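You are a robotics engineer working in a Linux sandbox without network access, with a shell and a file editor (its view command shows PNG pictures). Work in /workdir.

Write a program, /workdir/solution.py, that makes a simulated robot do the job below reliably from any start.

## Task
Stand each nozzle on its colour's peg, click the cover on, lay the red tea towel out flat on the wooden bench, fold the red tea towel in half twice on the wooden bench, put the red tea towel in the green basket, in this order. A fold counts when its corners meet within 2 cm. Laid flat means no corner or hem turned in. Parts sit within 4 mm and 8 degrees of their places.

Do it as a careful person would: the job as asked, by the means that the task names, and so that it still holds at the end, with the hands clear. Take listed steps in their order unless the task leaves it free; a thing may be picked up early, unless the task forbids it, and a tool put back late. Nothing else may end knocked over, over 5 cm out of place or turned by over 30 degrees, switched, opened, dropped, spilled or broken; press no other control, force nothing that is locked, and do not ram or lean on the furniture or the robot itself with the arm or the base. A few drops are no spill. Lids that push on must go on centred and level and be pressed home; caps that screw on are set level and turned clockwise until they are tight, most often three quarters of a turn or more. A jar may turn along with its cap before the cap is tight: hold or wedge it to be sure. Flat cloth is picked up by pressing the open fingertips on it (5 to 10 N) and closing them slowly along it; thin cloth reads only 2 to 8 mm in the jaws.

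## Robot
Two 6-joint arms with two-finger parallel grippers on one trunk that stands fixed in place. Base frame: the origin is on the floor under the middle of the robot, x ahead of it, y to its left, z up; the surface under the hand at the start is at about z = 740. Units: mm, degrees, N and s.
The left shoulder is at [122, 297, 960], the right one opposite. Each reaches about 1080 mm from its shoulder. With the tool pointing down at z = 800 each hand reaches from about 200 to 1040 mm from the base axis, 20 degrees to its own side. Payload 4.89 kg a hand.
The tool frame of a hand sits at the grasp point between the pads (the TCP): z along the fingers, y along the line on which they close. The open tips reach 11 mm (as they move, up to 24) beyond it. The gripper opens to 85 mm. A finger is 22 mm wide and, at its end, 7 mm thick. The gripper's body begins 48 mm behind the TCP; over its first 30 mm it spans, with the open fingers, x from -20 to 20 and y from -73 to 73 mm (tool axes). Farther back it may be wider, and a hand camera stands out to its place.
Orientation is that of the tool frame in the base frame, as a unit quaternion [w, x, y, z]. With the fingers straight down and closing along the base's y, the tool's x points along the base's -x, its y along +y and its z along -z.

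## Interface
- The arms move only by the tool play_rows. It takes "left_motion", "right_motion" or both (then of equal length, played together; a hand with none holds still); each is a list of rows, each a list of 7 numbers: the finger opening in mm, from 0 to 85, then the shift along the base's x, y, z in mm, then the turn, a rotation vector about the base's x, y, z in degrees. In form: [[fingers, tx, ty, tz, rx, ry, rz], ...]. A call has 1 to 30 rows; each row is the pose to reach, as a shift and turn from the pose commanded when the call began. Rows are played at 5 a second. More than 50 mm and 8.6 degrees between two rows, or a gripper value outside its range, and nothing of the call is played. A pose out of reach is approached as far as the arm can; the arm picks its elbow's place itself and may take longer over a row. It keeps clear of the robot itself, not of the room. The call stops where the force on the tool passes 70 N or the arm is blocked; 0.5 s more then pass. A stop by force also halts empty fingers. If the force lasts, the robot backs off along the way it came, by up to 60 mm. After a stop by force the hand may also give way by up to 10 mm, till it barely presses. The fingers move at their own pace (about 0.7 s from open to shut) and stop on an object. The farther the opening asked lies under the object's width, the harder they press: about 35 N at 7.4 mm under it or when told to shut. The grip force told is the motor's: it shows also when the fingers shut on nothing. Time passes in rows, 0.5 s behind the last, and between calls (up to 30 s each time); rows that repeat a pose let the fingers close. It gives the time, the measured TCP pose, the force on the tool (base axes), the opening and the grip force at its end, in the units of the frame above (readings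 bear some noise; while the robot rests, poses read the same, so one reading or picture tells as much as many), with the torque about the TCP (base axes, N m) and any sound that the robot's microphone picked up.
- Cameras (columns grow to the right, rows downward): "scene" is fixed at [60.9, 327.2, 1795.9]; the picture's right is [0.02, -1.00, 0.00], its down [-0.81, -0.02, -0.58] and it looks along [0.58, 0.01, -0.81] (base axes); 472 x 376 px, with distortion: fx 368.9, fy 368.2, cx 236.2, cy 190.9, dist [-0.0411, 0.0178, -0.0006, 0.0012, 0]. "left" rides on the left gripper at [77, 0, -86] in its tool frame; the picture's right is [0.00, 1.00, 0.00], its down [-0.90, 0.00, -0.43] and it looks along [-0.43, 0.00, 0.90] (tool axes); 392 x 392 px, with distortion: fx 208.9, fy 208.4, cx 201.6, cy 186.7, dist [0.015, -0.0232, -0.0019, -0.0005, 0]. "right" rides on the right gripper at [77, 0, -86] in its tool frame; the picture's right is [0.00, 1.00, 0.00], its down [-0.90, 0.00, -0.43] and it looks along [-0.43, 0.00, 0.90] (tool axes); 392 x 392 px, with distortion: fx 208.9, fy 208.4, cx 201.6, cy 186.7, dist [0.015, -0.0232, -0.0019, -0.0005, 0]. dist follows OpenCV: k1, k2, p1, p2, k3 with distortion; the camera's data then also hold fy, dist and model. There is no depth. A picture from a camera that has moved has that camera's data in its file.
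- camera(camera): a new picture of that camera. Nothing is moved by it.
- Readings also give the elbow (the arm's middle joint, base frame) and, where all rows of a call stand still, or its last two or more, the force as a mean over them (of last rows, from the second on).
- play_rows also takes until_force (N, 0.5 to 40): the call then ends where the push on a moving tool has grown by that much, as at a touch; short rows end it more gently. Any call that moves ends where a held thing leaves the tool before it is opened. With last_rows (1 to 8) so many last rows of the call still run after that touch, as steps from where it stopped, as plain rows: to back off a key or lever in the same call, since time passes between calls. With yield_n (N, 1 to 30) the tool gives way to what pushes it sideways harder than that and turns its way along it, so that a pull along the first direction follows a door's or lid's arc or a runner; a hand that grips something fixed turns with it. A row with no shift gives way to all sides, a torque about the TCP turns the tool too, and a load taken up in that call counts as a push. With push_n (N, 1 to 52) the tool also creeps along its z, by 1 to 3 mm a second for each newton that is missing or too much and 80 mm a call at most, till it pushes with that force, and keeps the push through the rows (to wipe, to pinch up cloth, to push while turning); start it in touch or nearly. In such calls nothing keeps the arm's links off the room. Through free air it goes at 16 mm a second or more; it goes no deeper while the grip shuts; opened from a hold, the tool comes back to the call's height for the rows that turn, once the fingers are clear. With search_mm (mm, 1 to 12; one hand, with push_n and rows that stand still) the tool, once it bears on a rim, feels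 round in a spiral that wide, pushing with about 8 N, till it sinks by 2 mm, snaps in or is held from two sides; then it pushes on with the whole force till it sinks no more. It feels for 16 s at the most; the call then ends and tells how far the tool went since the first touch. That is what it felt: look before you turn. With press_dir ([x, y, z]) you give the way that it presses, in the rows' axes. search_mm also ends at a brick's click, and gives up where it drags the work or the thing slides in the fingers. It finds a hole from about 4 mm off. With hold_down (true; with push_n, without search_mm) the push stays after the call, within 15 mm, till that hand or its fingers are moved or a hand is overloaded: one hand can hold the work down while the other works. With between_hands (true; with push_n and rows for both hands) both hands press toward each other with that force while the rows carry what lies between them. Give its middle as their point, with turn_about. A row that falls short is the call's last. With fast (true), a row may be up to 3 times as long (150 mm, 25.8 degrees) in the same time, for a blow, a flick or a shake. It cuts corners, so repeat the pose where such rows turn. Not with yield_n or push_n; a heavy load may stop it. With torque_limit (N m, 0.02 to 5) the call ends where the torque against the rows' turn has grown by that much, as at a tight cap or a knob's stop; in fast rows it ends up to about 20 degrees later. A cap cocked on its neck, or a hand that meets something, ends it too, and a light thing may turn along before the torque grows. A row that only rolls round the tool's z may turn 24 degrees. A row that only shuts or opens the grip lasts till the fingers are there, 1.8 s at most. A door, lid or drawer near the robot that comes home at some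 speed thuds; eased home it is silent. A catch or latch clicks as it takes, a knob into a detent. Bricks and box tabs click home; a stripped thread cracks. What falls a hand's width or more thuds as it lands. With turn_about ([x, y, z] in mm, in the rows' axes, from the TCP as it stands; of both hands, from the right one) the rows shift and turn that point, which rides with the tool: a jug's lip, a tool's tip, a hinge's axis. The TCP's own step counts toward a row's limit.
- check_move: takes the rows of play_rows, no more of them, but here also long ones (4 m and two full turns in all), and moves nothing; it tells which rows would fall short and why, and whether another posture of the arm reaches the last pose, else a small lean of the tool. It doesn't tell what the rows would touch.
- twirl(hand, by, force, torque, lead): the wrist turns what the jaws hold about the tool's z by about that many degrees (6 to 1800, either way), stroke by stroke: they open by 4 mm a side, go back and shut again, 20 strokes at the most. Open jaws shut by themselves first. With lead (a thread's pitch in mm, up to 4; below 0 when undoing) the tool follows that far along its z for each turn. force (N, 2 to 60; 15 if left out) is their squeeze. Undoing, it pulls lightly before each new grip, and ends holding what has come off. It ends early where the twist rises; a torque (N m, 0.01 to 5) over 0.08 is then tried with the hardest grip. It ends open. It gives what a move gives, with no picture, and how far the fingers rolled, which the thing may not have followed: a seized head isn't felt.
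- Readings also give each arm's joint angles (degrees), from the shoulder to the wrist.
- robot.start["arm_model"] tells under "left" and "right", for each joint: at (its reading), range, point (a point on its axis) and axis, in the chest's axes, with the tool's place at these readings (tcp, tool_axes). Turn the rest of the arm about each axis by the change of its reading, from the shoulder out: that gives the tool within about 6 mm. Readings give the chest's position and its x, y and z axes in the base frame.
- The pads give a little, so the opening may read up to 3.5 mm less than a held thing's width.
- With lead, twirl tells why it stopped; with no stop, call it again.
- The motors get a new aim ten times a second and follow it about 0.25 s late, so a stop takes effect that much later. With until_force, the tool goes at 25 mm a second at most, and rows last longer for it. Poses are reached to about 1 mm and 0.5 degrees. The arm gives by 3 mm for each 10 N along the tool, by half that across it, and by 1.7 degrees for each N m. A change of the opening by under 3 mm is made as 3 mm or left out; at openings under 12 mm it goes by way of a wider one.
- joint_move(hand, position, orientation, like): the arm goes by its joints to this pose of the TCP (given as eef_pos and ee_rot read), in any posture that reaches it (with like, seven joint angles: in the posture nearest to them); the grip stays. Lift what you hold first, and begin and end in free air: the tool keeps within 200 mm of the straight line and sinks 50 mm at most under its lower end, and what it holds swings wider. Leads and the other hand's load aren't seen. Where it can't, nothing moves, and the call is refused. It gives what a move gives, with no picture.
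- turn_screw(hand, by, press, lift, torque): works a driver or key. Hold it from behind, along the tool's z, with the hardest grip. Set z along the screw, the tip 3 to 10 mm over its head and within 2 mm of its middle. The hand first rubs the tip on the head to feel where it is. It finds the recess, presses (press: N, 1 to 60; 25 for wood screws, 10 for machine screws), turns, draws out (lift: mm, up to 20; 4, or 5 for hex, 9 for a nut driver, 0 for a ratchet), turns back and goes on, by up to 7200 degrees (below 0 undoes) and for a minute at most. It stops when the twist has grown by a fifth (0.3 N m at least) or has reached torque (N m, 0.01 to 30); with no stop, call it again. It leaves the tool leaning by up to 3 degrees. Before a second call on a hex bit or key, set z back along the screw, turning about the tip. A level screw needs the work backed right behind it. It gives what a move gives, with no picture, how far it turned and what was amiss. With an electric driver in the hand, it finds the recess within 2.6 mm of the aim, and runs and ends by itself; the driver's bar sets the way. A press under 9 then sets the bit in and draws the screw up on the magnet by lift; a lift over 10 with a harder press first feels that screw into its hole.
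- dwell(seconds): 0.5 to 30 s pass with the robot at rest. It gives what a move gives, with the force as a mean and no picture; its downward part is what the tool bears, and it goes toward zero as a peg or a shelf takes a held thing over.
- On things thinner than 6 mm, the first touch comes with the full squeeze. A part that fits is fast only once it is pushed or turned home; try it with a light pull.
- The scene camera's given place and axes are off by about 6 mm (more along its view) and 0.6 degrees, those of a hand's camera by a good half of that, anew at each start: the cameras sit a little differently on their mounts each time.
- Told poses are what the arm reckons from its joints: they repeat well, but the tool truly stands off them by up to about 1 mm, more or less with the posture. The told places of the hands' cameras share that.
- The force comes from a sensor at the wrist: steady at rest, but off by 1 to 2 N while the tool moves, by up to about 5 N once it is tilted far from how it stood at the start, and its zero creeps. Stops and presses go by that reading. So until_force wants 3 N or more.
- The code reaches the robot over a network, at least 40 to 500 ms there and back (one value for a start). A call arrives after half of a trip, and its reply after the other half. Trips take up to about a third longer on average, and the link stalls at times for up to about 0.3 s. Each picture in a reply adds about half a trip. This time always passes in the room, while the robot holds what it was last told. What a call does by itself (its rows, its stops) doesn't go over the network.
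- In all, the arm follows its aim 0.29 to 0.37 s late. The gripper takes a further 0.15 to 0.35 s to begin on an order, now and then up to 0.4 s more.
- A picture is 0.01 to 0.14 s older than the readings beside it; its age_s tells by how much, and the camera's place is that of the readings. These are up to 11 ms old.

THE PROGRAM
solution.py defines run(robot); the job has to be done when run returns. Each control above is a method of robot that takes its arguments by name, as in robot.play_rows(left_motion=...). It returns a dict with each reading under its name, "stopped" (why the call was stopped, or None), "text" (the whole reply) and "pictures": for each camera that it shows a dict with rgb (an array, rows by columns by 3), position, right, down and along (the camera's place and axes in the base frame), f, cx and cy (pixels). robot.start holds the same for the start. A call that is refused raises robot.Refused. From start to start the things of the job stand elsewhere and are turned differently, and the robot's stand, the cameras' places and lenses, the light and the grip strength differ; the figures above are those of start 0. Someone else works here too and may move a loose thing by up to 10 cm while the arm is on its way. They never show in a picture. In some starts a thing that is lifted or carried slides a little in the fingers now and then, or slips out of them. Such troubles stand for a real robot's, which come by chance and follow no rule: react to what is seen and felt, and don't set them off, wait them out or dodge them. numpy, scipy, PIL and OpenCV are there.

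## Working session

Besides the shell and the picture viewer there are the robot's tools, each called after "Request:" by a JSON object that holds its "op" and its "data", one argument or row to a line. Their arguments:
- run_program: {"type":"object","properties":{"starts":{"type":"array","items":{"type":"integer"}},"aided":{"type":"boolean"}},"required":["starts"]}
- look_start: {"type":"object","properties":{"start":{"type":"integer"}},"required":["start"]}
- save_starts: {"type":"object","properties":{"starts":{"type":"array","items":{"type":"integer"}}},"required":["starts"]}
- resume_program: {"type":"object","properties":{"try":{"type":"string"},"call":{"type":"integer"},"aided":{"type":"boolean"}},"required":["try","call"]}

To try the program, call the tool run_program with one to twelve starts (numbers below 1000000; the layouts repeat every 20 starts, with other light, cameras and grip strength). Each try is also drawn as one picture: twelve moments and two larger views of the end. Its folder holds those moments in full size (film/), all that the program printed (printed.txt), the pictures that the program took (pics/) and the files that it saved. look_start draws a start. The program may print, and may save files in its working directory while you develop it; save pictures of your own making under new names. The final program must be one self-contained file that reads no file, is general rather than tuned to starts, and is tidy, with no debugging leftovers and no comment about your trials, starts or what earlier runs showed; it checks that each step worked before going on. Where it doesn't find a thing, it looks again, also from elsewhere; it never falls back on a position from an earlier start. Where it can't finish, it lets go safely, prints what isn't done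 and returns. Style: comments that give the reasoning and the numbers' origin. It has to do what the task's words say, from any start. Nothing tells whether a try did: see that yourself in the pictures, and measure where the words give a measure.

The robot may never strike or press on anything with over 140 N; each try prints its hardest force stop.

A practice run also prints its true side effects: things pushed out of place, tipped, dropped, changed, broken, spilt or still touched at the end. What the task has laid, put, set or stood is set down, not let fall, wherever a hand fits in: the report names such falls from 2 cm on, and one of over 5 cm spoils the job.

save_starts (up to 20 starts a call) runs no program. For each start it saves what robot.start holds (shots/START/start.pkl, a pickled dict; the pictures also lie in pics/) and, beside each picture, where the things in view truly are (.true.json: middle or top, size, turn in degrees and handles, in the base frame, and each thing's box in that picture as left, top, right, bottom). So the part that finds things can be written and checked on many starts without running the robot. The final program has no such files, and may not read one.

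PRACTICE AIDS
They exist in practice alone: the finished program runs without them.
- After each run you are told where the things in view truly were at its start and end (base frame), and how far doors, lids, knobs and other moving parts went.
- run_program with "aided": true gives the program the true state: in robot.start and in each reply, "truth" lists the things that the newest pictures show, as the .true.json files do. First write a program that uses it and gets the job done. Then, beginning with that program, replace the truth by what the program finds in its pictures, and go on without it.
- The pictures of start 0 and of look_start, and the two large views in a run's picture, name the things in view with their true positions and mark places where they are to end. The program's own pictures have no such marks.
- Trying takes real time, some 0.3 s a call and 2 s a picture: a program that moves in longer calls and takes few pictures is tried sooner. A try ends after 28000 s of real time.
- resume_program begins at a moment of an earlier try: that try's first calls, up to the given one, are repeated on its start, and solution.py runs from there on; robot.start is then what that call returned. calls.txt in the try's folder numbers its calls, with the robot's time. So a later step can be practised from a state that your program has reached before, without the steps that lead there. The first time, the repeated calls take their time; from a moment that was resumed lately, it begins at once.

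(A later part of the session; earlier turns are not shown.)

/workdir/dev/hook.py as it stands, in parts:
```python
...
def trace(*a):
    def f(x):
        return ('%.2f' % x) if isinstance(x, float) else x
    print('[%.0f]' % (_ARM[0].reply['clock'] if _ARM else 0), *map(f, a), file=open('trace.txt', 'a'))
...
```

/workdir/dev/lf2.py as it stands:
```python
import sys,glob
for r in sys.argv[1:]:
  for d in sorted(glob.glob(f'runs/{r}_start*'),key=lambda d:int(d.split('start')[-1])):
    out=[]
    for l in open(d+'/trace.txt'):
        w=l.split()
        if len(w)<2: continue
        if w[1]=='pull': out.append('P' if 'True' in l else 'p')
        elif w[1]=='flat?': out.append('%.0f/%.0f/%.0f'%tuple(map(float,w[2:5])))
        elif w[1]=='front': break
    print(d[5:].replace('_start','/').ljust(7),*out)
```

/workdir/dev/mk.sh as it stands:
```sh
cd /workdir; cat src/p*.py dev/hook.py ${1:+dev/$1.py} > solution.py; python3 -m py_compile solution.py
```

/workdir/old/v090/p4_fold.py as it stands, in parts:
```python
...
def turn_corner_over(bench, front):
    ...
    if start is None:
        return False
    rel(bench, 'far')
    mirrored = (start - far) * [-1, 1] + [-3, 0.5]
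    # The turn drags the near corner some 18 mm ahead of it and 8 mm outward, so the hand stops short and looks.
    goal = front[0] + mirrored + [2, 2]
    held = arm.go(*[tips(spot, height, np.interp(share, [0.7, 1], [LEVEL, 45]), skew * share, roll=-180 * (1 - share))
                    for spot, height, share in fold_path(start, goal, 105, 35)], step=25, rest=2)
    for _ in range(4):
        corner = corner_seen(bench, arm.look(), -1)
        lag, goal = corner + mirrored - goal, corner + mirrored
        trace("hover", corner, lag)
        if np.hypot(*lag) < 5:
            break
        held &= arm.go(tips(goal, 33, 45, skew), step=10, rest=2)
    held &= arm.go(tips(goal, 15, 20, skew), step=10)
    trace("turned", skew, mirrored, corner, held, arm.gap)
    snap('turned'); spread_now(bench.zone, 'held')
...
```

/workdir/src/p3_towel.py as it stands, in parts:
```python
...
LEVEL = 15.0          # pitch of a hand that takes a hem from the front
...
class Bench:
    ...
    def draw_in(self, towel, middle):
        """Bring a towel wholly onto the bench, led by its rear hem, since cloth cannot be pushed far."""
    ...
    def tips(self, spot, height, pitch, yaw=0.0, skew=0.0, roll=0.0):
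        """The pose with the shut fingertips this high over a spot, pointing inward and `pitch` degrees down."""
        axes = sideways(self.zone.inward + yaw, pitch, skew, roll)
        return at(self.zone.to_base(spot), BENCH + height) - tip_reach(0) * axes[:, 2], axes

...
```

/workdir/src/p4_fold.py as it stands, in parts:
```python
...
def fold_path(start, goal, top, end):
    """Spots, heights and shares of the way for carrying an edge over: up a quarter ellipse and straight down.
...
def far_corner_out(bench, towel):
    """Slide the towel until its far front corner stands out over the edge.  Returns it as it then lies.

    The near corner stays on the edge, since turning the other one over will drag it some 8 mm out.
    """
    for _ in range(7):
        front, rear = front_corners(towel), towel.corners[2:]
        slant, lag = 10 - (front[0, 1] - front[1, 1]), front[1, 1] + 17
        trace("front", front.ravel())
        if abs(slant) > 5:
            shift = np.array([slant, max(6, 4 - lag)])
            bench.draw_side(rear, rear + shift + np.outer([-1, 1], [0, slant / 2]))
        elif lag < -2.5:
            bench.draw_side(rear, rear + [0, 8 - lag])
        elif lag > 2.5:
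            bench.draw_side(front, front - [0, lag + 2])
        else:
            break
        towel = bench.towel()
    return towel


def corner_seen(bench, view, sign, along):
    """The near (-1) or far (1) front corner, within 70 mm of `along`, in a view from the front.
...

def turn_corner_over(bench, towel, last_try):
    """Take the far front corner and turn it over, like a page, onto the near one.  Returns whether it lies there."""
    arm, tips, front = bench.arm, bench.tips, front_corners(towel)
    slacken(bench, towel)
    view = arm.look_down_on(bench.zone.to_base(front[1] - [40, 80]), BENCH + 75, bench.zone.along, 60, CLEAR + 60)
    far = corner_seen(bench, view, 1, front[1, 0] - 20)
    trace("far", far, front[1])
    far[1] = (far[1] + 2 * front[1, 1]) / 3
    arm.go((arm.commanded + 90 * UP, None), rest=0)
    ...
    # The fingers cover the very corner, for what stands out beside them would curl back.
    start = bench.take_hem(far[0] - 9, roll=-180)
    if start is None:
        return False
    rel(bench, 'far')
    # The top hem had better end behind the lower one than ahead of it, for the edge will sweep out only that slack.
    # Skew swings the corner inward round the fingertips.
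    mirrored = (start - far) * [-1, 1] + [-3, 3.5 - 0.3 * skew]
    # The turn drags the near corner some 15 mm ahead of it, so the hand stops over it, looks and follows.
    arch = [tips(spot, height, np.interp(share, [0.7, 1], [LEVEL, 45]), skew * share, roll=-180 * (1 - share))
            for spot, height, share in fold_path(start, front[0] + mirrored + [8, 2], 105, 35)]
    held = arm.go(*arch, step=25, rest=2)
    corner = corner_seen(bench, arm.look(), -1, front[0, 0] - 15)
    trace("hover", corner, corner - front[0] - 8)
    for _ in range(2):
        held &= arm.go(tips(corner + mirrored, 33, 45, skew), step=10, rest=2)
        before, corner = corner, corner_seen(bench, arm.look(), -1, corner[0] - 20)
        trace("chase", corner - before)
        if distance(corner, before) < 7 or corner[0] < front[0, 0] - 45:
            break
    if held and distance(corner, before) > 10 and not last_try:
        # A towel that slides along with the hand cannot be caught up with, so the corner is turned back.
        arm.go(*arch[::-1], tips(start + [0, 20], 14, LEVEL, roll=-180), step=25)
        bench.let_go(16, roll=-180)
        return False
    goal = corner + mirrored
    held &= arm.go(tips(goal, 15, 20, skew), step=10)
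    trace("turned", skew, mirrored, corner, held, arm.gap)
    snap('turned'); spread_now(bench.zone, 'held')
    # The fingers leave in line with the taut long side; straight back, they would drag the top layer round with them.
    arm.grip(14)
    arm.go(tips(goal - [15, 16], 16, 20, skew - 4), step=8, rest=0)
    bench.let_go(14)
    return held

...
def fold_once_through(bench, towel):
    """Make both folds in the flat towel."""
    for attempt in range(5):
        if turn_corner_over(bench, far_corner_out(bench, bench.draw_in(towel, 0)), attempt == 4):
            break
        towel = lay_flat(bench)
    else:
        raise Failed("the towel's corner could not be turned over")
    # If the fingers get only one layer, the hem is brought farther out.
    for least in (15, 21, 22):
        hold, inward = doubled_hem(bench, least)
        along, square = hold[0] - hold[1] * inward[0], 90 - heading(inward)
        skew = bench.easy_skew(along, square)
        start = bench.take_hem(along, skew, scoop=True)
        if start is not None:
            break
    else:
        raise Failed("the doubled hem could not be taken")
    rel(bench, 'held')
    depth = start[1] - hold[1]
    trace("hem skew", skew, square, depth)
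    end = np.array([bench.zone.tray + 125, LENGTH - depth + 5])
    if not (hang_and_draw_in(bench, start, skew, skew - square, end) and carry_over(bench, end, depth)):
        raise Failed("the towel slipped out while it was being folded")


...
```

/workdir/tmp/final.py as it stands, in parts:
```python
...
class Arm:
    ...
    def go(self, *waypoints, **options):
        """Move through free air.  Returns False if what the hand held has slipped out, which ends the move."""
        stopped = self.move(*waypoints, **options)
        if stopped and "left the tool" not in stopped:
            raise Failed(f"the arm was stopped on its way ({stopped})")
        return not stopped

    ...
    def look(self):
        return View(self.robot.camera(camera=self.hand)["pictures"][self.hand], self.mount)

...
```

Request:
{"op": "run_program", "data": {
  "starts": [75,78,87,88,68,79,72,83,82,85,63,77],
  "aided": true
}}

```text
start 75: the program ran to its end; ended at 356 s after 180 calls; force stops 0; side effects: none; picture: runs/115_start75/film.png
truly, at the start (base frame, mm): red piping nozzle middle [477.0, 197.0, 766.0], turned -135.0 degrees; orange piping nozzle middle [368.0, 222.0, 766.0], turned -135.0 degrees; yellow piping nozzle middle [544.0, 130.0, 766.0], turned -135.0 degrees; green piping nozzle middle [410.0, 264.0, 766.0], turned -135.0 degrees; blue piping nozzle middle [502.0, 88.0, 766.0], turned -135.0 degrees; purple piping nozzle middle [435.0, 155.0, 766.0], turned -135.0 degrees; case cover middle [504.0, 334.0, 784.0], turned -135.0 degrees; red tea towel middle [741.0, 460.0, 759.0], its own corners [[838.0, 461.0, 741.0], [822.0, 387.0, 741.0], [622.0, 502.0, 741.0], [749.0, 606.0, 741.0]], 26% lying open; wooden bench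 top [890.0, 327.0, 740.0], turned -135.0 degrees; towel basket top [959.0, 657.0, 744.0], turned -140.0 degrees; nozzle tray middle [511.0, 231.0, 746.0], turned -135.0 degrees; nozzle leaflet middle [835.0, -117.0, 873.0], turned -133.0 degrees; nozzle case middle [614.0, 224.0, 765.0], turned -135.0 degrees
truly, at the end (base frame, mm): red piping nozzle middle [477.0, 197.0, 766.0], turned -135.0 degrees; orange piping nozzle middle [368.0, 222.0, 766.0], turned -135.0 degrees; yellow piping nozzle middle [544.0, 130.0, 766.0], turned -135.0 degrees; green piping nozzle middle [410.0, 264.0, 766.0], turned -135.0 degrees; blue piping nozzle middle [502.0, 88.0, 766.0], turned -135.0 degrees; purple piping nozzle middle [435.0, 155.0, 766.0], turned -135.0 degrees; case cover middle [504.0, 334.0, 784.0], turned -135.0 degrees; red tea towel middle [936.0, 662.0, 753.0], its own corners [[813.0, 682.0, 745.0], [819.0, 682.0, 747.0], [819.0, 691.0, 749.0], [819.0, 681.0, 756.0]], 24% lying open; wooden bench top [890.0, 327.0, 740.0], turned -135.0 degrees; towel basket top [959.0, 657.0, 744.0], turned -140.0 degrees; green basket middle [959.0, 657.0, 760.0], turned -140.0 degrees

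start 78: the program ran to its end; ended at 396 s after 181 calls; force stops 0; side effects: none; picture: runs/115_start78/film.png
truly, at the start (base frame, mm): red piping nozzle middle [477.0, 197.0, 766.0], turned -135.0 degrees; orange piping nozzle middle [368.0, 222.0, 766.0], turned -135.0 degrees; yellow piping nozzle middle [544.0, 130.0, 766.0], turned -135.0 degrees; green piping nozzle middle [410.0, 264.0, 766.0], turned -135.0 degrees; blue piping nozzle middle [502.0, 88.0, 766.0], turned -135.0 degrees; purple piping nozzle middle [435.0, 155.0, 766.0], turned -135.0 degrees; case cover middle [504.0, 334.0, 784.0], turned -135.0 degrees; red tea towel middle [741.0, 460.0, 759.0], its own corners [[838.0, 461.0, 741.0], [822.0, 387.0, 741.0], [622.0, 502.0, 741.0], [749.0, 606.0, 741.0]], 26% lying open; wooden bench top [890.0, 327.0, 740.0], turned -135.0 degrees; towel basket top [974.0, 676.0, 744.0], turned -159.0 degrees; nozzle leaflet middle [891.0, -49.0, 873.0], turned -139.0 degrees; nozzle case middle [614.0, 224.0, 765.0], turned -135.0 degrees; nozzle tray middle [511.0, 231.0, 746.0], turned -135.0 degrees
truly, at the end (base frame, mm): red piping nozzle middle [477.0, 197.0, 766.0], turned -135.0 degrees; orange piping nozzle middle [368.0, 222.0, 766.0], turned -135.0 degrees; yellow piping nozzle middle [544.0, 130.0, 766.0], turned -135.0 degrees; green piping nozzle middle [410.0, 264.0, 766.0], turned -135.0 degrees; blue piping nozzle middle [502.0, 88.0, 766.0], turned -135.0 degrees; purple piping nozzle middle [435.0, 155.0, 766.0], turned -135.0 degrees; case cover middle [504.0, 334.0, 784.0], turned -135.0 degrees; red tea towel middle [970.0, 697.0, 751.0], its own corners [[863.0, 765.0, 745.0], [866.0,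 761.0, 747.0], [864.0, 764.0, 749.0], [865.0, 756.0, 757.0]], 25% lying open; wooden bench top [890.0, 327.0, 740.0], turned -135.0 degrees; towel basket top [982.0, 682.0, 744.0], turned -159.0 degrees; green basket middle [982.0, 682.0, 760.0], turned -159.0 degrees
truly, parts that move: door lever turns from 0 (shut) to 40 (open) degrees: -0 at the start, -0 to -0 on the way, -0 at the end

start 87: the program ran to its end; ended at 1399 s after 609 calls; force stops 0; side effects: none; picture: runs/115_start87/film.png
truly, at the start (base frame, mm): red piping nozzle middle [477.0, 197.0, 766.0], turned -135.0 degrees; orange piping nozzle middle [368.0, 222.0, 766.0], turned -135.0 degrees; yellow piping nozzle middle [544.0, 130.0, 766.0], turned -135.0 degrees; green piping nozzle middle [410.0, 264.0, 766.0], turned -135.0 degrees; blue piping nozzle middle [502.0, 88.0, 766.0], turned -135.0 degrees; purple piping nozzle middle [435.0, 155.0, 766.0], turned -135.0 degrees; case cover middle [504.0, 334.0, 784.0], turned -135.0 degrees; red tea towel middle [741.0, 460.0, 759.0], its own corners [[838.0, 461.0, 741.0], [822.0, 387.0, 741.0], [622.0, 502.0, 741.0], [749.0, 606.0, 741.0]], 26% lying open; wooden bench top [890.0, 327.0, 740.0], turned -135.0 degrees; nozzle leaflet middle [813.0, -76.0, 873.0], turned -140.0 degrees; nozzle case middle [614.0, 224.0, 765.0], turned -135.0 degrees; nozzle tray middle [511.0, 231.0, 746.0], turned -135.0 degrees
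truly, at the end (base frame, mm): red piping nozzle middle [477.0, 197.0, 766.0], turned -135.0 degrees; orange piping nozzle middle [368.0, 222.0, 766.0], turned -135.0 degrees; yellow piping nozzle middle [544.0, 130.0, 766.0], turned -135.0 degrees; green piping nozzle middle [410.0, 264.0, 766.0], turned -135.0 degrees; blue piping nozzle middle [502.0, 88.0, 766.0], turned -135.0 degrees; purple piping nozzle middle [435.0, 155.0, 766.0], turned -135.0 degrees; case cover middle [504.0, 334.0, 784.0], turned -135.0 degrees; red tea towel middle [1004.0, 700.0, 752.0], its own corners [[883.0, 684.0, 745.0], [884.0, 679.0, 746.0], [882.0, 692.0, 752.0], [888.0, 687.0, 756.0]], 25% lying open; wooden bench top [890.0, 327.0, 740.0], turned -135.0 degrees; towel basket top [1022.0, 699.0, 744.0], turned -125.0 degrees

start 88: the program ran to its end; ended at 336 s after 172 calls; force stops 0; side effects: none; picture: runs/115_start88/film.png
truly, at the start (base frame, mm): red piping nozzle middle [477.0, 197.0, 766.0], turned -135.0 degrees; orange piping nozzle middle [368.0, 222.0, 766.0], turned -135.0 degrees; yellow piping nozzle middle [544.0, 130.0, 766.0], turned -135.0 degrees; green piping nozzle middle [410.0, 264.0, 766.0], turned -135.0 degrees; blue piping nozzle middle [502.0, 88.0, 766.0], turned -135.0 degrees; purple piping nozzle middle [435.0, 155.0, 766.0], turned -135.0 degrees; case cover middle [504.0, 334.0, 784.0], turned -135.0 degrees; red tea towel middle [741.0, 460.0, 759.0], its own corners [[838.0, 461.0, 741.0], [822.0, 387.0, 741.0], [622.0, 502.0, 741.0], [749.0, 606.0, 741.0]], 26% lying open; wooden bench top [890.0, 327.0, 740.0], turned -135.0 degrees; towel basket top [940.0, 684.0, 744.0], turned -127.0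 degrees; nozzle tray middle [511.0, 231.0, 746.0], turned -135.0 degrees; nozzle case middle [614.0, 224.0, 765.0], turned -135.0 degrees; nozzle leaflet middle [889.0, -61.0, 873.0], turned -137.0 degrees
truly, at the end (base frame, mm): red piping nozzle middle [477.0, 197.0, 766.0], turned -135.0 degrees; orange piping nozzle middle [368.0, 222.0, 766.0], turned -135.0 degrees; yellow piping nozzle middle [544.0, 130.0, 766.0], turned -135.0 degrees; green piping nozzle middle [410.0, 264.0, 766.0], turned -135.0 degrees; blue piping nozzle middle [502.0, 88.0, 766.0], turned -135.0 degrees; purple piping nozzle middle [435.0, 155.0, 766.0], turned -135.0 degrees; case cover middle [504.0, 334.0, 784.0], turned -135.0 degrees; red tea towel middle [922.0, 688.0, 751.0], its own corners [[797.0, 679.0, 745.0], [800.0, 674.0, 746.0], [800.0, 682.0, 749.0], [804.0, 679.0, 757.0]], 25% lying open; wooden bench top [890.0, 327.0, 740.0], turned -135.0 degrees; towel basket top [940.0, 684.0, 744.0], turned -127.0 degrees; green basket middle [940.0, 684.0, 760.0], turned -127.0 degrees

start 68: the program ran to its end; ended at 348 s after 180 calls; force stops 0; side effects: none; picture: runs/115_start68/film.png
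truly, at the start (base frame, mm): red piping nozzle middle [477.0, 197.0, 766.0], turned -135.0 degrees; orange piping nozzle middle [368.0, 222.0, 766.0], turned -135.0 degrees; yellow piping nozzle middle [544.0, 130.0, 766.0], turned -135.0 degrees; green piping nozzle middle [410.0, 264.0, 766.0], turned -135.0 degrees; blue piping nozzle middle [502.0, 88.0, 766.0], turned -135.0 degrees; purple piping nozzle middle [435.0, 155.0, 766.0], turned -135.0 degrees; case cover middle [504.0, 334.0, 784.0], turned -135.0 degrees; red tea towel middle [741.0, 460.0, 759.0], its own corners [[838.0, 461.0, 741.0], [822.0, 387.0, 741.0], [622.0, 502.0, 741.0], [749.0, 606.0, 741.0]], 26% lying open; wooden bench top [890.0, 327.0, 740.0], turned -135.0 degrees; nozzle leaflet middle [889.0, -61.0, 873.0], turned -137.0 degrees; nozzle case middle [614.0, 224.0, 765.0], turned -135.0 degrees; nozzle tray middle [511.0, 231.0, 746.0], turned -135.0 degrees
truly, at the end (base frame, mm): red piping nozzle middle [477.0, 197.0, 766.0], turned -135.0 degrees; orange piping nozzle middle [368.0, 222.0, 766.0], turned -135.0 degrees; yellow piping nozzle middle [544.0, 130.0, 766.0], turned -135.0 degrees; green piping nozzle middle [410.0, 264.0, 766.0], turned -135.0 degrees; blue piping nozzle middle [502.0, 88.0, 766.0], turned -135.0 degrees; purple piping nozzle middle [435.0, 155.0, 766.0], turned -135.0 degrees; case cover middle [504.0, 334.0, 784.0], turned -135.0 degrees; red tea towel middle [928.0, 688.0, 752.0], its own corners [[803.0, 682.0, 747.0], [809.0, 680.0, 748.0], [804.0, 682.0, 750.0], [809.0, 679.0, 759.0]], 24% lying open; wooden bench top [890.0, 327.0, 740.0], turned -135.0 degrees; towel basket top [944.0, 688.0, 744.0], turned -128.0 degrees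; green basket middle [944.0, 688.0, 760.0], turned -128.0 degrees

start 79: the program ran to its end; ended at 425 s after 200 calls; force stops 0; side effects: none; picture: runs/115_start79/film.png
truly, at the start (base frame, mm): red piping nozzle middle [548.0, 127.0, 766.0], turned -135.0 degrees; orange piping nozzle middle [438.0, 151.0, 766.0], turned -135.0 degrees; yellow piping nozzle middle [615.0, 59.0, 766.0], turned -135.0 degrees; green piping nozzle middle [481.0, 194.0, 766.0], turned -135.0 degrees; blue piping nozzle middle [573.0, 17.0, 766.0], turned -135.0 degrees; purple piping nozzle middle [506.0, 84.0, 766.0], turned -135.0 degrees; case cover middle [575.0, 264.0, 784.0], turned -135.0 degrees; red tea towel middle [812.0, 389.0, 759.0], its own corners [[909.0, 390.0, 741.0], [893.0, 317.0, 741.0], [693.0, 431.0, 741.0], [820.0, 535.0, 741.0]], 26% lying open; wooden bench top [960.0, 256.0, 740.0], turned -135.0 degrees; towel basket top [970.0, 573.0, 744.0], turned -129.0 degrees; nozzle leaflet middle [905.0, -156.0, 873.0], turned -140.0 degrees; nozzle case middle [685.0, 153.0, 765.0], turned -135.0 degrees; nozzle tray middle [582.0, 161.0, 746.0], turned -135.0 degrees
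truly, at the end (base frame, mm): red piping nozzle middle [548.0, 127.0, 766.0], turned -135.0 degrees; orange piping nozzle middle [438.0, 151.0, 766.0], turned -135.0 degrees; yellow piping nozzle middle [615.0, 59.0, 766.0], turned -135.0 degrees; green piping nozzle middle [481.0, 194.0, 766.0], turned -135.0 degrees; blue piping nozzle middle [573.0, 17.0, 766.0], turned -135.0 degrees; purple piping nozzle middle [506.0, 84.0, 766.0], turned -135.0 degrees; case cover middle [575.0, 264.0, 784.0], turned -135.0 degrees; red tea towel middle [960.0, 582.0, 749.0], its own corners [[831.0, 582.0, 745.0], [834.0, 578.0, 746.0], [836.0, 589.0, 749.0], [839.0, 577.0, 756.0]], 26% lying open; wooden bench top [960.0, 256.0, 740.0], turned -135.0 degrees; towel basket top [975.0, 577.0, 744.0], turned -130.0 degrees; green basket middle [975.0, 577.0, 760.0], turned -130.0 degrees

start 72: the program ran to its end; ended at 379 s after 177 calls; force stops 0; side effects: none; picture: runs/115_start72/film.png
truly, at the start (base frame, mm): red piping nozzle middle [477.0, 197.0, 766.0], turned -135.0 degrees; orange piping nozzle middle [368.0, 222.0, 766.0], turned -135.0 degrees; yellow piping nozzle middle [544.0, 130.0, 766.0], turned -135.0 degrees; green piping nozzle middle [410.0, 264.0, 766.0], turned -135.0 degrees; blue piping nozzle middle [502.0, 88.0, 766.0], turned -135.0 degrees; purple piping nozzle middle [435.0, 155.0, 766.0], turned -135.0 degrees; case cover middle [504.0, 334.0, 784.0], turned -135.0 degrees; red tea towel middle [741.0, 460.0, 759.0], its own corners [[838.0, 461.0, 741.0], [822.0, 387.0, 741.0], [622.0, 502.0, 741.0], [749.0, 606.0, 741.0]], 26% lying open; wooden bench top [890.0, 327.0, 740.0], turned -135.0 degrees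; towel basket top [997.0, 671.0, 744.0], turned -123.0 degrees; nozzle case middle [614.0, 224.0, 765.0], turned -135.0 degrees; nozzle leaflet middle [838.0, -126.0, 873.0], turned -134.0 degrees; nozzle tray middle [511.0, 231.0, 746.0], turned -135.0 degrees
truly, at the end (base frame, mm): red piping nozzle middle [477.0, 197.0, 766.0], turned -135.0 degrees; orange piping nozzle middle [368.0, 222.0, 766.0], turned -135.0 degrees; yellow piping nozzle middle [544.0, 130.0, 766.0], turned -135.0 degrees; green piping nozzle middle [410.0, 264.0, 766.0], turned -135.0 degrees; blue piping nozzle middle [502.0, 88.0, 766.0], turned -135.0 degrees; purple piping nozzle middle [435.0, 155.0, 766.0], turned -135.0 degrees; case cover middle [504.0, 334.0, 784.0], turned -135.0 degrees; red tea towel middle [975.0, 666.0, 755.0], its own corners [[858.0, 648.0, 745.0], [863.0, 647.0, 747.0], [852.0, 658.0, 749.0], [857.0, 653.0, 756.0]], 24% lying open; wooden bench top [890.0, 327.0, 740.0], turned -135.0 degrees; towel basket top [997.0, 671.0, 744.0], turned -123.0 degrees; green basket middle [997.0, 671.0, 760.0], turned -123.0 degrees

start 83: the program ran to its end; ended at 379 s after 167 calls; force stops 0; side effects: none; picture: runs/115_start83/film.png
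truly, at the start (base frame, mm): red piping nozzle middle [477.0, 197.0, 766.0], turned -135.0 degrees; orange piping nozzle middle [368.0, 222.0, 766.0], turned -135.0 degrees; yellow piping nozzle middle [544.0, 130.0, 766.0], turned -135.0 degrees; green piping nozzle middle [410.0, 264.0, 766.0], turned -135.0 degrees; blue piping nozzle middle [502.0, 88.0, 766.0], turned -135.0 degrees; purple piping nozzle middle [435.0, 155.0, 766.0], turned -135.0 degrees; case cover middle [504.0, 334.0, 784.0], turned -135.0 degrees; red tea towel middle [741.0, 460.0, 759.0], its own corners [[838.0, 461.0, 741.0], [822.0, 387.0, 741.0], [622.0, 502.0, 741.0], [749.0, 606.0, 741.0]], 26% lying open; wooden bench top [890.0, 327.0, 740.0], turned -135.0 degrees; towel basket top [1032.0, 706.0, 744.0], turned -139.0 degrees; nozzle leaflet middle [855.0, -64.0, 873.0], turned -138.0 degrees; nozzle case middle [614.0, 224.0, 765.0], turned -135.0 degrees; nozzle tray middle [511.0, 231.0, 746.0], turned -135.0 degrees
truly, at the end (base frame, mm): red piping nozzle middle [477.0, 197.0, 766.0], turned -135.0 degrees; orange piping nozzle middle [368.0, 222.0, 766.0], turned -135.0 degrees; yellow piping nozzle middle [544.0, 130.0, 766.0], turned -135.0 degrees; green piping nozzle middle [410.0, 264.0, 766.0], turned -135.0 degrees; blue piping nozzle middle [502.0, 88.0, 766.0], turned -135.0 degrees; purple piping nozzle middle [435.0, 155.0, 766.0], turned -135.0 degrees; case cover middle [504.0, 334.0, 784.0], turned -135.0 degrees; red tea towel middle [1000.0, 687.0, 754.0], its own corners [[880.0, 714.0, 745.0], [879.0, 711.0, 746.0], [878.0, 716.0, 749.0], [881.0, 710.0, 752.0]], 23% lying open; wooden bench top [890.0, 327.0, 740.0], turned -135.0 degrees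; towel basket top [1015.0, 689.0, 744.0], turned -139.0 degrees

start 82: the program ran to its end; ended at 696 s after 313 calls; force stops 0; side effects: none; picture: runs/115_start82/film.png
truly, at the start (base frame, mm): red piping nozzle middle [477.0, 339.0, 766.0], turned -135.0 degrees; orange piping nozzle middle [368.0, 363.0, 766.0], turned -135.0 degrees; yellow piping nozzle middle [544.0, 272.0, 766.0], turned -135.0 degrees; green piping nozzle middle [410.0, 406.0, 766.0], turned -135.0 degrees; blue piping nozzle middle [502.0, 229.0, 766.0], turned -135.0 degrees; purple piping nozzle middle [435.0, 296.0, 766.0], turned -135.0 degrees; case cover middle [504.0, 476.0, 784.0], turned -135.0 degrees; red tea towel middle [741.0, 601.0, 759.0], its own corners [[838.0, 602.0, 741.0], [822.0, 529.0, 741.0], [622.0, 643.0, 741.0], [749.0, 747.0, 741.0]], 26% lying open; wooden bench top [890.0, 468.0, 740.0], turned -135.0 degrees; towel basket top [915.0, 792.0, 744.0], turned -145.0 degrees; nozzle tray middle [511.0, 373.0, 746.0], turned -135.0 degrees; nozzle case middle [614.0, 366.0, 765.0], turned -135.0 degrees
truly, at the end (base frame, mm): red piping nozzle middle [477.0, 339.0, 766.0], turned -135.0 degrees; orange piping nozzle middle [368.0, 363.0, 766.0], turned -135.0 degrees; yellow piping nozzle middle [544.0, 272.0, 766.0], turned -135.0 degrees; green piping nozzle middle [410.0, 406.0, 766.0], turned -135.0 degrees; blue piping nozzle middle [502.0, 229.0, 766.0], turned -135.0 degrees; purple piping nozzle middle [435.0, 296.0, 766.0], turned -135.0 degrees; case cover middle [504.0, 476.0, 784.0], turned -135.0 degrees; red tea towel middle [907.0, 809.0, 750.0], its own corners [[785.0, 835.0, 747.0], [787.0,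 829.0, 747.0], [785.0, 833.0, 751.0], [790.0, 834.0, 757.0]], 25% lying open; wooden bench top [890.0, 468.0, 740.0], turned -135.0 degrees; towel basket top [919.0, 796.0, 744.0], turned -145.0 degrees; green basket middle [919.0, 796.0, 760.0], turned -145.0 degrees

start 85: the program ran to its end; ended at 402 s after 205 calls; force stops 0; side effects: none; picture: runs/115_start85/film.png
truly, at the start (base frame, mm): red piping nozzle middle [513.0, 91.0, 766.0], turned -135.0 degrees; orange piping nozzle middle [403.0, 116.0, 766.0], turned -135.0 degrees; yellow piping nozzle middle [580.0, 24.0, 766.0], turned -135.0 degrees; green piping nozzle middle [445.0, 158.0, 766.0], turned -135.0 degrees; blue piping nozzle middle [537.0, -18.0, 766.0], turned -135.0 degrees; purple piping nozzle middle [470.0, 49.0, 766.0], turned -135.0 degrees; case cover middle [540.0, 228.0, 784.0], turned -135.0 degrees; red tea towel middle [777.0, 354.0, 759.0], its own corners [[874.0, 355.0, 741.0], [857.0, 281.0, 741.0], [657.0, 396.0, 741.0], [785.0, 500.0, 741.0]], 26% lying open; wooden bench top [925.0, 221.0, 740.0], turned -135.0 degrees; towel basket top [989.0, 544.0, 744.0], turned -133.0 degrees; nozzle leaflet middle [896.0, -212.0, 873.0], turned -135.0 degrees; nozzle tray middle [547.0, 125.0, 746.0], turned -135.0 degrees; nozzle case middle [650.0, 118.0, 765.0], turned -135.0 degrees
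truly, at the end (base frame, mm): red piping nozzle middle [513.0, 91.0, 766.0], turned -135.0 degrees; orange piping nozzle middle [403.0, 116.0, 766.0], turned -135.0 degrees; yellow piping nozzle middle [580.0, 24.0, 766.0], turned -135.0 degrees; green piping nozzle middle [445.0, 158.0, 766.0], turned -135.0 degrees; blue piping nozzle middle [537.0, -18.0, 766.0], turned -135.0 degrees; purple piping nozzle middle [470.0, 49.0, 766.0], turned -135.0 degrees; case cover middle [540.0, 228.0, 784.0], turned -135.0 degrees; red tea towel middle [972.0, 547.0, 751.0], its own corners [[846.0, 549.0, 747.0], [852.0, 543.0, 749.0], [850.0, 559.0, 751.0], [855.0, 548.0, 759.0]], 25% lying open; wooden bench top [925.0, 221.0, 740.0], turned -135.0 degrees; towel basket top [989.0, 544.0, 744.0], turned -133.0 degrees; green basket middle [989.0, 544.0, 760.0], turned -133.0 degrees

start 63: the program ran to its end; ended at 336 s after 179 calls; force stops 0; side effects: none; picture: runs/115_start63/film.png
truly, at the start (base frame, mm): red piping nozzle middle [477.0, 197.0, 766.0], turned -135.0 degrees; orange piping nozzle middle [368.0, 222.0, 766.0], turned -135.0 degrees; yellow piping nozzle middle [544.0, 130.0, 766.0], turned -135.0 degrees; green piping nozzle middle [410.0, 264.0, 766.0], turned -135.0 degrees; blue piping nozzle middle [502.0, 88.0, 766.0], turned -135.0 degrees; purple piping nozzle middle [435.0, 155.0, 766.0], turned -135.0 degrees; case cover middle [504.0, 334.0, 784.0], turned -135.0 degrees; red tea towel middle [741.0, 460.0, 759.0], its own corners [[838.0, 461.0, 741.0], [822.0, 387.0, 741.0], [622.0, 502.0, 741.0], [749.0, 606.0, 741.0]], 26% lying open; wooden bench top [890.0, 327.0, 740.0], turned -135.0 degrees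; towel basket top [1032.0, 706.0, 744.0], turned -139.0 degrees; nozzle leaflet middle [855.0, -64.0, 873.0], turned -138.0 degrees; nozzle case middle [614.0, 224.0, 765.0], turned -135.0 degrees; nozzle tray middle [511.0, 231.0, 746.0], turned -135.0 degrees
truly, at the end (base frame, mm): red piping nozzle middle [477.0, 197.0, 766.0], turned -135.0 degrees; orange piping nozzle middle [368.0, 222.0, 766.0], turned -135.0 degrees; yellow piping nozzle middle [544.0, 130.0, 766.0], turned -135.0 degrees; green piping nozzle middle [410.0, 264.0, 766.0], turned -135.0 degrees; blue piping nozzle middle [502.0, 88.0, 766.0], turned -135.0 degrees; purple piping nozzle middle [435.0, 155.0, 766.0], turned -135.0 degrees; case cover middle [504.0, 334.0, 784.0], turned -135.0 degrees; red tea towel middle [1003.0, 702.0, 751.0], its own corners [[881.0, 718.0, 745.0], [884.0, 714.0, 746.0], [880.0, 718.0, 747.0], [884.0, 715.0, 758.0]], 25% lying open; wooden bench top [890.0, 327.0, 740.0], turned -135.0 degrees; towel basket top [1018.0, 693.0, 744.0], turned -139.0 degrees

start 77: the program ran to its end; ended at 376 s after 188 calls; force stops 0; side effects: none; picture: runs/115_start77/film.png
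truly, at the start (base frame, mm): red piping nozzle middle [477.0, 197.0, 766.0], turned -135.0 degrees; orange piping nozzle middle [368.0, 222.0, 766.0], turned -135.0 degrees; yellow piping nozzle middle [544.0, 130.0, 766.0], turned -135.0 degrees; green piping nozzle middle [410.0, 264.0, 766.0], turned -135.0 degrees; blue piping nozzle middle [502.0, 88.0, 766.0], turned -135.0 degrees; purple piping nozzle middle [435.0, 155.0, 766.0], turned -135.0 degrees; case cover middle [504.0, 334.0, 784.0], turned -135.0 degrees; red tea towel middle [741.0, 460.0, 759.0], its own corners [[838.0, 461.0, 741.0], [822.0, 387.0, 741.0], [622.0, 502.0, 741.0], [749.0, 606.0, 741.0]], 26% lying open; wooden bench top [890.0, 327.0, 740.0], turned -135.0 degrees; nozzle leaflet middle [824.0, -100.0, 873.0], turned -134.0 degrees; nozzle case middle [614.0, 224.0, 765.0], turned -135.0 degrees; nozzle tray middle [511.0, 231.0, 746.0], turned -135.0 degrees
truly, at the end (base frame, mm): red piping nozzle middle [477.0, 197.0, 766.0], turned -135.0 degrees; orange piping nozzle middle [368.0, 222.0, 766.0], turned -135.0 degrees; yellow piping nozzle middle [544.0, 130.0, 766.0], turned -135.0 degrees; green piping nozzle middle [410.0, 264.0, 766.0], turned -135.0 degrees; blue piping nozzle middle [502.0, 88.0, 766.0], turned -135.0 degrees; purple piping nozzle middle [435.0, 155.0, 766.0], turned -135.0 degrees; case cover middle [504.0, 334.0, 784.0], turned -135.0 degrees; red tea towel middle [940.0, 704.0, 750.0], its own corners [[816.0, 708.0, 745.0], [817.0, 705.0, 746.0], [813.0, 711.0, 747.0], [820.0, 708.0, 757.0]], 26% lying open; wooden bench top [890.0, 327.0, 740.0], turned -135.0 degrees; towel basket top [955.0, 699.0, 744.0], turned -133.0 degrees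; green basket middle [955.0, 699.0, 760.0], turned -133.0 degrees
```

```bash
cd /workdir; python3 dev/tab3.py 115; python3 dev/lf2.py 115; grep -H "hover\|chase" runs/115_*/trace.txt | sed 's/runs.115_start//; s/.trace.txt//' | awk -F: '{a[$1]=a[$1] $2} END{for(k in a) print k, a[k]}' | cut -c1-200; grep -H "CRASH\|SHORT" runs/115_*/trace.txt | cut -c1-60,400-800
```

```text
115/63 far(12,-13) mir(14) c2(-12,-5) err(-1,-4) d(-10,1,25) >(3,-4,26) h-23 grip(-8)(-1,2,16)2.30 e(-2,2) w138 p(223,152) 7/16 6/14 6/14
115/68 far(13,-11) mir(15) c2(-7,0) err(4,-1) d(-6,5,20) >(2,5,19) h-19 grip(-3)(1,7,14)2.40 e(4,4) w137 p(224,150) 9/12 8/14 7/14
115/72 far(13,-13) mir(15) c2(-5,4) err(7,-3) d(-5,3,16) >(4,5,17) h-20 grip(-7)(2,7,11)2.40 e(3,4) w138 p(224,151) 15/15 16/16 16/16
115/75 far(14,-13) mir(17) c2(-14,-5) err(1,-1) d(-10,5,24) >(-1,2,26) h-24 grip(-5)(-7,5,7)2.40 e(4,3) w137 p(224,150) 8/14 10/13 11/13
115/77 far(13,-14) mir(15) c2(3,1) err(12,-4) d(0,1,17) >(6,0,19) h-22 grip(0)(4,4,16)2.40 e(0,5) w140 p(222,152) 11/12 8/13 8/13
115/78 far(13,-13) mir(16) c2(-9,4) err(2,0) d(-8,6,15) >(1,2,18) h-19 grip(-6)(-1,5,11)2.20 e(3,2) w137 p(224,150) 11/13 9/15 9/15
115/79 far(14,-12) mir(16) c2(-4,1) err(4,0) d(-6,4,18) >(-4,7,17) h-18 grip(-1)(-6,6,11)2.40 e(-1,6) w138 p(223,151) 13/15 12/14 12/14
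115/82 far(15,-11) far(13,-10) mir(13) c2(3,2) err(13,-6) d(4,-1,17) >(7,0,19) h-16 grip(9)(4,1,20)2.40 e(-2,1) w140 p(227,152) 7/14 6/12 6/12
115/83 far(11,-12) mir(16) c2(-13,-5) err(7,-4) d(-2,4,23) >(-1,4,15) h-28 >(0,7,14) h-23 grip(-4)(-2,7,11)2.30 e(-3,1) w144 p(225,152) 7/12 5/8 7/8
115/85 far(12,-12) mir(19) c2(-9,0) err(4,0) d(-2,7,19) >(-6,8,17) h-21 grip(-4)(-6,9,6)2.40 e(-2,7) w138 p(223,150) 16/17 17/17 16/16
115/87 far(13,-16) far(13,-15) far(14,-10) far(15,-14) far(14,-16) mir(18) c2(-8,-2) err(12,-5) d(1,-1,23) >(-1,5,11) h-27 >(-1,6,8) h-22 grip(-3)(-2,7,10)2.30 e(-5,3) w141 p(225,153) 12/13 13/14 13/14
115/88 far(12,-13) mir(13) c2(-10,-2) err(4,-5) d(-5,-3,21) >(1,-3,18) h-22 grip(-4)(-1,3,15)2.70 e(-4,2) w142 p(227,153) 8/14 8/14 8/14
115/63  P P 92/27/36 98/11/14 99/6/9 100/5/5
115/68  P P 77/61/108 96/14/13 98/13/12 99/9/6
115/72  P P 76/67/122 98/8/6
115/75  P P 74/71/113 89/55/62 98/13/12 99/9/7 100/10/7
115/77  P p P 76/70/117 97/9/11 98/15/14 99/9/7 99/7/6
115/78  P P 75/73/117 88/61/67 98/14/13 99/9/6
115/79  P p P 74/81/110 88/55/66 97/13/12 98/8/7 99/10/9 99/7/6
115/82  P P 75/78/117 86/53/66 97/16/16 98/9/8 98/11/10 99/7/6
115/83  P P 98/6/11 100/4/3
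115/85  P P 74/79/112 88/59/67 98/14/13 99/9/7 99/7/4
115/87  P P 98/15/17 100/5/5
115/88  P P 96/25/24 99/11/15 100/3/5
63 [187] hover [-161.  -15.] [-21.  -12.4][189] chase [-5. -1.]
68 [206] hover [-165.   -8.] [-21.8  -7.7][208] chase [-6.  0.]
72 [223] hover [-134.    -8.5] [-20.  -8.][225] chase [-8.   0.5][227] chase [-5.  0.]
75 [213] hover [-172.  -14.] [-33.8 -12.5][216] chase [-3. -1.]
77 [230] hover [-187.   -6.] [-41.   -6.5][233] chase [-11.   3.][235] chase [-7.5  2. ]
78 [234] hover [-161.  -10.] [-17.  -10.8][236] chase [-2.5  1. ]
79 [254] hover [-169.   -6.] [-26.1  -7.3][256] chase [-11.   2.][258] chase [0.5 0. ]
82 [236] hover [-190.  -12.] [-45.4 -11.1][238] chase [-15.   2.][554] hover [-175.5   -5. ] [-30.   -7.4][556] chase [-14.5  -1. ][558] chase [-9.   2.5]
83 [194] hover [-175.  -16.] [-39.3 -13.6][197] chase [-12.   0.][199] chase [-9. -1.]
85 [235] hover [-171.    -9.5] [-23.8  -9.1][238] chase [-1.   0.5]
87 [188] hover [-181.  -14.] [-41.4 -13.7][191] chase [-14.   0.][343] hover [-164.  -14.] [-26.6 -11.5][345] chase [-15.  -1.][347] chase [-17.    0.5][637] hover [-166.   -5.] [-29.5  -7.2][640] cha
88 [190] hover [-173.5  -15. ] [-36.2 -13.3][192] chase [-9.5  0. ][194] chase [-8.  0.]
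```

```bash
cd /workdir && python3 dev/tab3.py 106 | grep "/78\|/87"; cat > dev/dr3.py <<'E'
import sys,glob,re,ast,numpy as np
def corners(l): return np.c_[np.array(ast.literal_eval(re.search(r'\[\[.*?\]\]',l).group(0)),float),ast.literal_eval(re.search(r'\]\] (\[.*?\])',l).group(1))]
f=lambda v:'('+','.join('%4.0f'%x for x in v)+')'
for r in sys.argv[1:]:
  for d in sorted(glob.glob(f'runs/{r}_start*'),key=lambda d:int(d.split('start')[-1])):
    A=None;T=[]
    def flush():
        if len(T)>1:
            print(d[5:].replace('_start','/'),'c2',f(A[2]),'pre c0',f((T[0]-A)[0,:2]),'c1',f((T[0]-A)[1,:2]),'c2',f((T[0]-A)[2,:2]),'| c0',f((T[1]-A)[0,:2]),'drag',*[f((b-a)[2,:2]) for a,b in zip(T,T[1:])],'gap',*['%.0f'%(t[3,0]-t[2,0]) for t in T[1:]])
    for l in open(d+'/trace.txt'):
        if 'TOWEL' not in l or '[[' not in l.split('seen')[0]: continue
        if 'turn_corn' in l: T.append(corners(l))
        else:
            flush(); T=[]; A=corners(l)
E
python3 dev/dr3.py 115
```

```text
106/78 far(13,-4) far(12,-14) far(12,-16) far(13,-12) far(14,-12) mir(15) c2(-12,-12) err(15,-3) d(5,3,31) >(5,4,26) h-29 >(6,9,17) h-22 grip(-6)(5,12,12)2.20 e(-9,5) w140 p(221,152) 15/15 11/18 11/17
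106/87 far(13,-17) far(13,-13) far(15,-16) far(13,-13) far(14,-15) mir(17) c2(-13,-11) err(19,-7) d(8,-3,32) >(10,-4,30) h-33 >(10,3,22) h-21 grip(-1)(6,5,21)2.30 e(-7,5) w142 p(224,152) 10/15 10/17 10/16
115/63 c2 (-144, -10,   2) pre c0 (   8,-131) c1 (  36,  -5) c2 (  -1,  -1) | c0 (  10,-140) drag ( -15,  -2) (  -4,   0) gap 11 -6
115/68 c2 (-154,  -6,   0) pre c0 (   5,-133) c1 (  33,  -5) c2 (   1,   0) | c0 (   1,-142) drag ( -15,  -1) (  -6,  -1) gap 15 0
115/72 c2 (-123,  -5,   9) pre c0 (   3,-131) c1 (  34,  -3) c2 (   0,  -1) | c0 (   0,-143) drag ( -16,  -1) (  -8,   1) (  -6,   0) gap 13 1 -1
115/75 c2 (-145,  -9,   7) pre c0 (   5,-131) c1 (  34,  -5) c2 (   0,   0) | c0 (   3,-141) drag ( -28,  -5) (  -3,   0) gap 23 -6
115/77 c2 (-155,  -4,   2) pre c0 (   0,-133) c1 (  33,  -4) c2 (   0,   0) | c0 (  -4,-143) drag ( -35,  -2) ( -14,   2) (  -7,   3) gap 32 5 2
115/78 c2 (-151,  -6,   7) pre c0 (   4,-131) c1 (  35,  -5) c2 (   0,   0) | c0 (   0,-141) drag ( -12,  -3) (  -3,   0) gap 9 -4
115/79 c2 (-151,  -4,   1) pre c0 (   8,-122) c1 (  38,  -5) c2 (   0,  -1) | c0 (   4,-149) drag ( -20,  -2) ( -11,   2) (  -2,   1) gap 18 3 -5
115/82 c2 (-154,  -6,   2) pre c0 (   3,-130) c1 (  33,  -4) c2 (   0,  -2) | c0 (  -1,-142) drag ( -40,  -4) ( -16,   4) gap 38 9
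115/82 c2 (-157,  -3,   7) pre c0 (   3,-132) c1 (  33,  -3) c2 (   0,   0) | c0 (   0,-139) drag ( -24,  -2) ( -16,   0) ( -11,   4) gap 26 12 9
115/83 c2 (-147, -11,   2) pre c0 (   5,-130) c1 (  36,  -4) c2 (   0,   0) | c0 (   8,-136) drag ( -30,  -3) ( -11,   1) ( -10,   0) gap 32 5 3
115/85 c2 (-159,  -5,   1) pre c0 (   3,-131) c1 (  33,  -5) c2 (   0,  -1) | c0 (  -3,-142) drag ( -15,  -3) (  -2,   0) gap 20 -2
115/87 c2 (-148,  -6,   3) pre c0 (   3,-124) c1 (  35,  -8) c2 (   0,   0) | c0 (   3,-143) drag ( -33,  -5) ( -14,   2) gap 31 2
115/87 c2 (-147,  -7,   4) pre c0 (   5,-130) c1 (  37,  -5) c2 (   1,  -1) | c0 (   6,-141) drag ( -18,  -3) ( -14,   1) ( -17,   0) gap 15 4 5
115/87 c2 (-148,  -4,   8) pre c0 (   2,-130) c1 (  35,  -4) c2 (   0,   0) | c0 (  -3,-141) drag ( -23,  -2) ( -17,   0) ( -13,   0) gap 24 11 8
115/87 c2 (-152,  -7,   8) pre c0 (   3,-135) c1 (  32,  -5) c2 (   0,   0) | c0 (  -3,-141) drag ( -17,  -2) ( -19,   0) ( -14,  -1) gap 15 11 7
115/87 c2 (-157,  -7,   8) pre c0 (   3,-133) c1 (  36,  -6) c2 (   0,   0) | c0 (  -3,-142) drag ( -17,  -2) ( -19,  -1) ( -12,   0) gap 17 12 6
115/88 c2 (-145,  -8,   3) pre c0 (   5,-128) c1 (  35,  -6) c2 (   0,   0) | c0 (   8,-133) drag ( -29,  -4) ( -10,   0) (  -8,   1) gap 27 1 -1
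```

```bash
cd /workdir && python3 - <<'E'
def sub(p, a, b):
    s=open(p).read(); assert s.count(a)==1,(p,a,s.count(a)); open(p,'w').write(s.replace(a,b))
p='src/p4_fold.py'
s=open(p).read()
a=s.index("    # The turn drags the near corner some 15 mm"); b=s.index("    goal = corner + mirrored\n")
s=s[:a]+'''    # The turn drags the near corner 15 to 50 mm ahead of it, so the hand stops short, looks, follows and looks again.
    held = arm.go(*[tips(spot, height, np.interp(share, [0.7, 1], [LEVEL, 45]), skew * share, roll=-180 * (1 - share))
                    for spot, height, share in fold_path(start, front[0] + mirrored + [8, 2], 105, 35)], step=25, rest=2)
    corner = corner_seen(bench, arm.look(), -1, front[0, 0] - 15)
    trace("hover", corner, corner - front[0] - 8)
    held &= arm.go(tips(corner + mirrored, 33, 45, skew), step=10, rest=2)
    corner = corner_seen(bench, arm.look(), -1, corner[0] - 20)
'''+s[b:]
s=s.replace("def turn_corner_over(bench, towel, last_try):","def turn_corner_over(bench, towel):")
s=s.replace("""    for attempt in range(5):
        if turn_corner_over(bench, far_corner_out(bench, bench.draw_in(towel, 0)), attempt == 4):""","""    for _ in range(4):
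        if turn_corner_over(bench, far_corner_out(bench, bench.draw_in(towel, 0))):""")
s=s.replace("The near corner stays on the edge, since turning the other one over will drag it some 8 mm out.","The near corner stays near the edge, since turning the other one over will swing the hem outward there.")
open(p,'w').write(s)
E
sed -n '/^def turn_corner_over/,/^def doubled_hem/p' src/p4_fold.py; grep -n "hem \|far \|front " runs/115_start82/trace.txt | cut -c1-120 | head -20
```

```text
def turn_corner_over(bench, towel):
    """Take the far front corner and turn it over, like a page, onto the near one.  Returns whether it lies there."""
    arm, tips, front = bench.arm, bench.tips, front_corners(towel)
    slacken(bench, towel)
    view = arm.look_down_on(bench.zone.to_base(front[1] - [40, 80]), BENCH + 75, bench.zone.along, 60, CLEAR + 60)
    far = corner_seen(bench, view, 1, front[1, 0] - 20)
    trace("far", far, front[1])
    far[1] = (far[1] + 2 * front[1, 1]) / 3
    arm.go((arm.commanded + 90 * UP, None), rest=0)
    skew = bench.easy_skew(front[0, 0], 8)
    # The fingers cover the very corner, for what stands out beside them would curl back.
    start = bench.take_hem(far[0] - 9, roll=-180)
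    if start is None:
        return False
    rel(bench, 'far')
    # The top hem had better end behind the lower one than ahead of it, for the edge will sweep out only that slack.
    # Skew swings the corner inward round the fingertips.
    mirrored = (start - far) * [-1, 1] + [-3, 3.5 - 0.3 * skew]
    # The turn drags the near corner 15 to 50 mm ahead of it, so the hand stops short, looks, follows and looks again.
    held = arm.go(*[tips(spot, height, np.interp(share, [0.7, 1], [LEVEL, 45]), skew * share, roll=-180 * (1 - share))
                    for spot, height, share in fold_path(start, front[0] + mirrored + [8, 2], 105, 35)], step=25, rest=2)
    corner = corner_seen(bench, arm.look(), -1, front[0, 0] - 15)
    trace("hover", corner, corner - front[0] - 8)
    held &= arm.go(tips(corner + mirrored, 33, 45, skew), step=10, rest=2)
    corner = corner_seen(bench, arm.look(), -1, corner[0] - 20)
    goal = corner + mirrored
    held &= arm.go(tips(goal, 15, 20, skew), step=10)
    trace("turned", skew, mirrored, corner, held, arm.gap)
    snap('turned'); spread_now(bench.zone, 'held')
    # The fingers leave in line with the taut long side; straight back, they would drag the top layer round with them.
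    arm.grip(14)
    arm.go(tips(goal - [15, 16], 16, 20, skew - 4), step=8, rest=0)
    bench.let_go(14)
    return held


def doubled_hem(bench, least):
37:[155] front [-142.6   11.   145.3   20.1]
40:[166] front [-149.6   25.9  140.6   19. ]
43:[179] front [-149.5  -10.5  141.   -12.1]
46:[191] front [-151.6   -2.8  138.2  -10.1]
49:[202] front [-152.6   -8.9  137.9  -15.8]
52:[215] far [135. -15.] [137.9 -15.8]
53:[229] hem 126.00 1.60 [-4.5  0.3  0.6]
54:[229] REL far [[39, 289, 2], [-217, 424, 1], [-280, -5, 3], [15, -11, 4]]
115:[441] front [-144.    10.   143.8   17. ]
118:[452] front [-149.7   22.9  141.1   15.2]
121:[464] front [-149.    -9.6  138.4   -9.1]
124:[476] front [-149.7   -5.   136.    -9.9]
127:[487] front [-150.2   -2.8  134.7   -9. ]
130:[499] front [-150.6   -9.1  135.9  -13.9]
133:[510] front [-152.8   -3.3  132.   -12.6]
138:[534] far [134. -12.] [133.3 -14.9]
139:[548] hem 125.00 1.60 [-5.3  0.5  1.1]
140:[548] REL far [[39, 287, 1], [-218, 426, 1], [-282, -1, 8], [13, -10, 4]]
151:[584] hem -160.01 2.40 [-5.2  0.4 -0.8]
153:[584] hem skew 12.13 12.13 12.13
```

```bash
cd /workdir && sh dev/mk.sh t5
```

```text
(no output)
```

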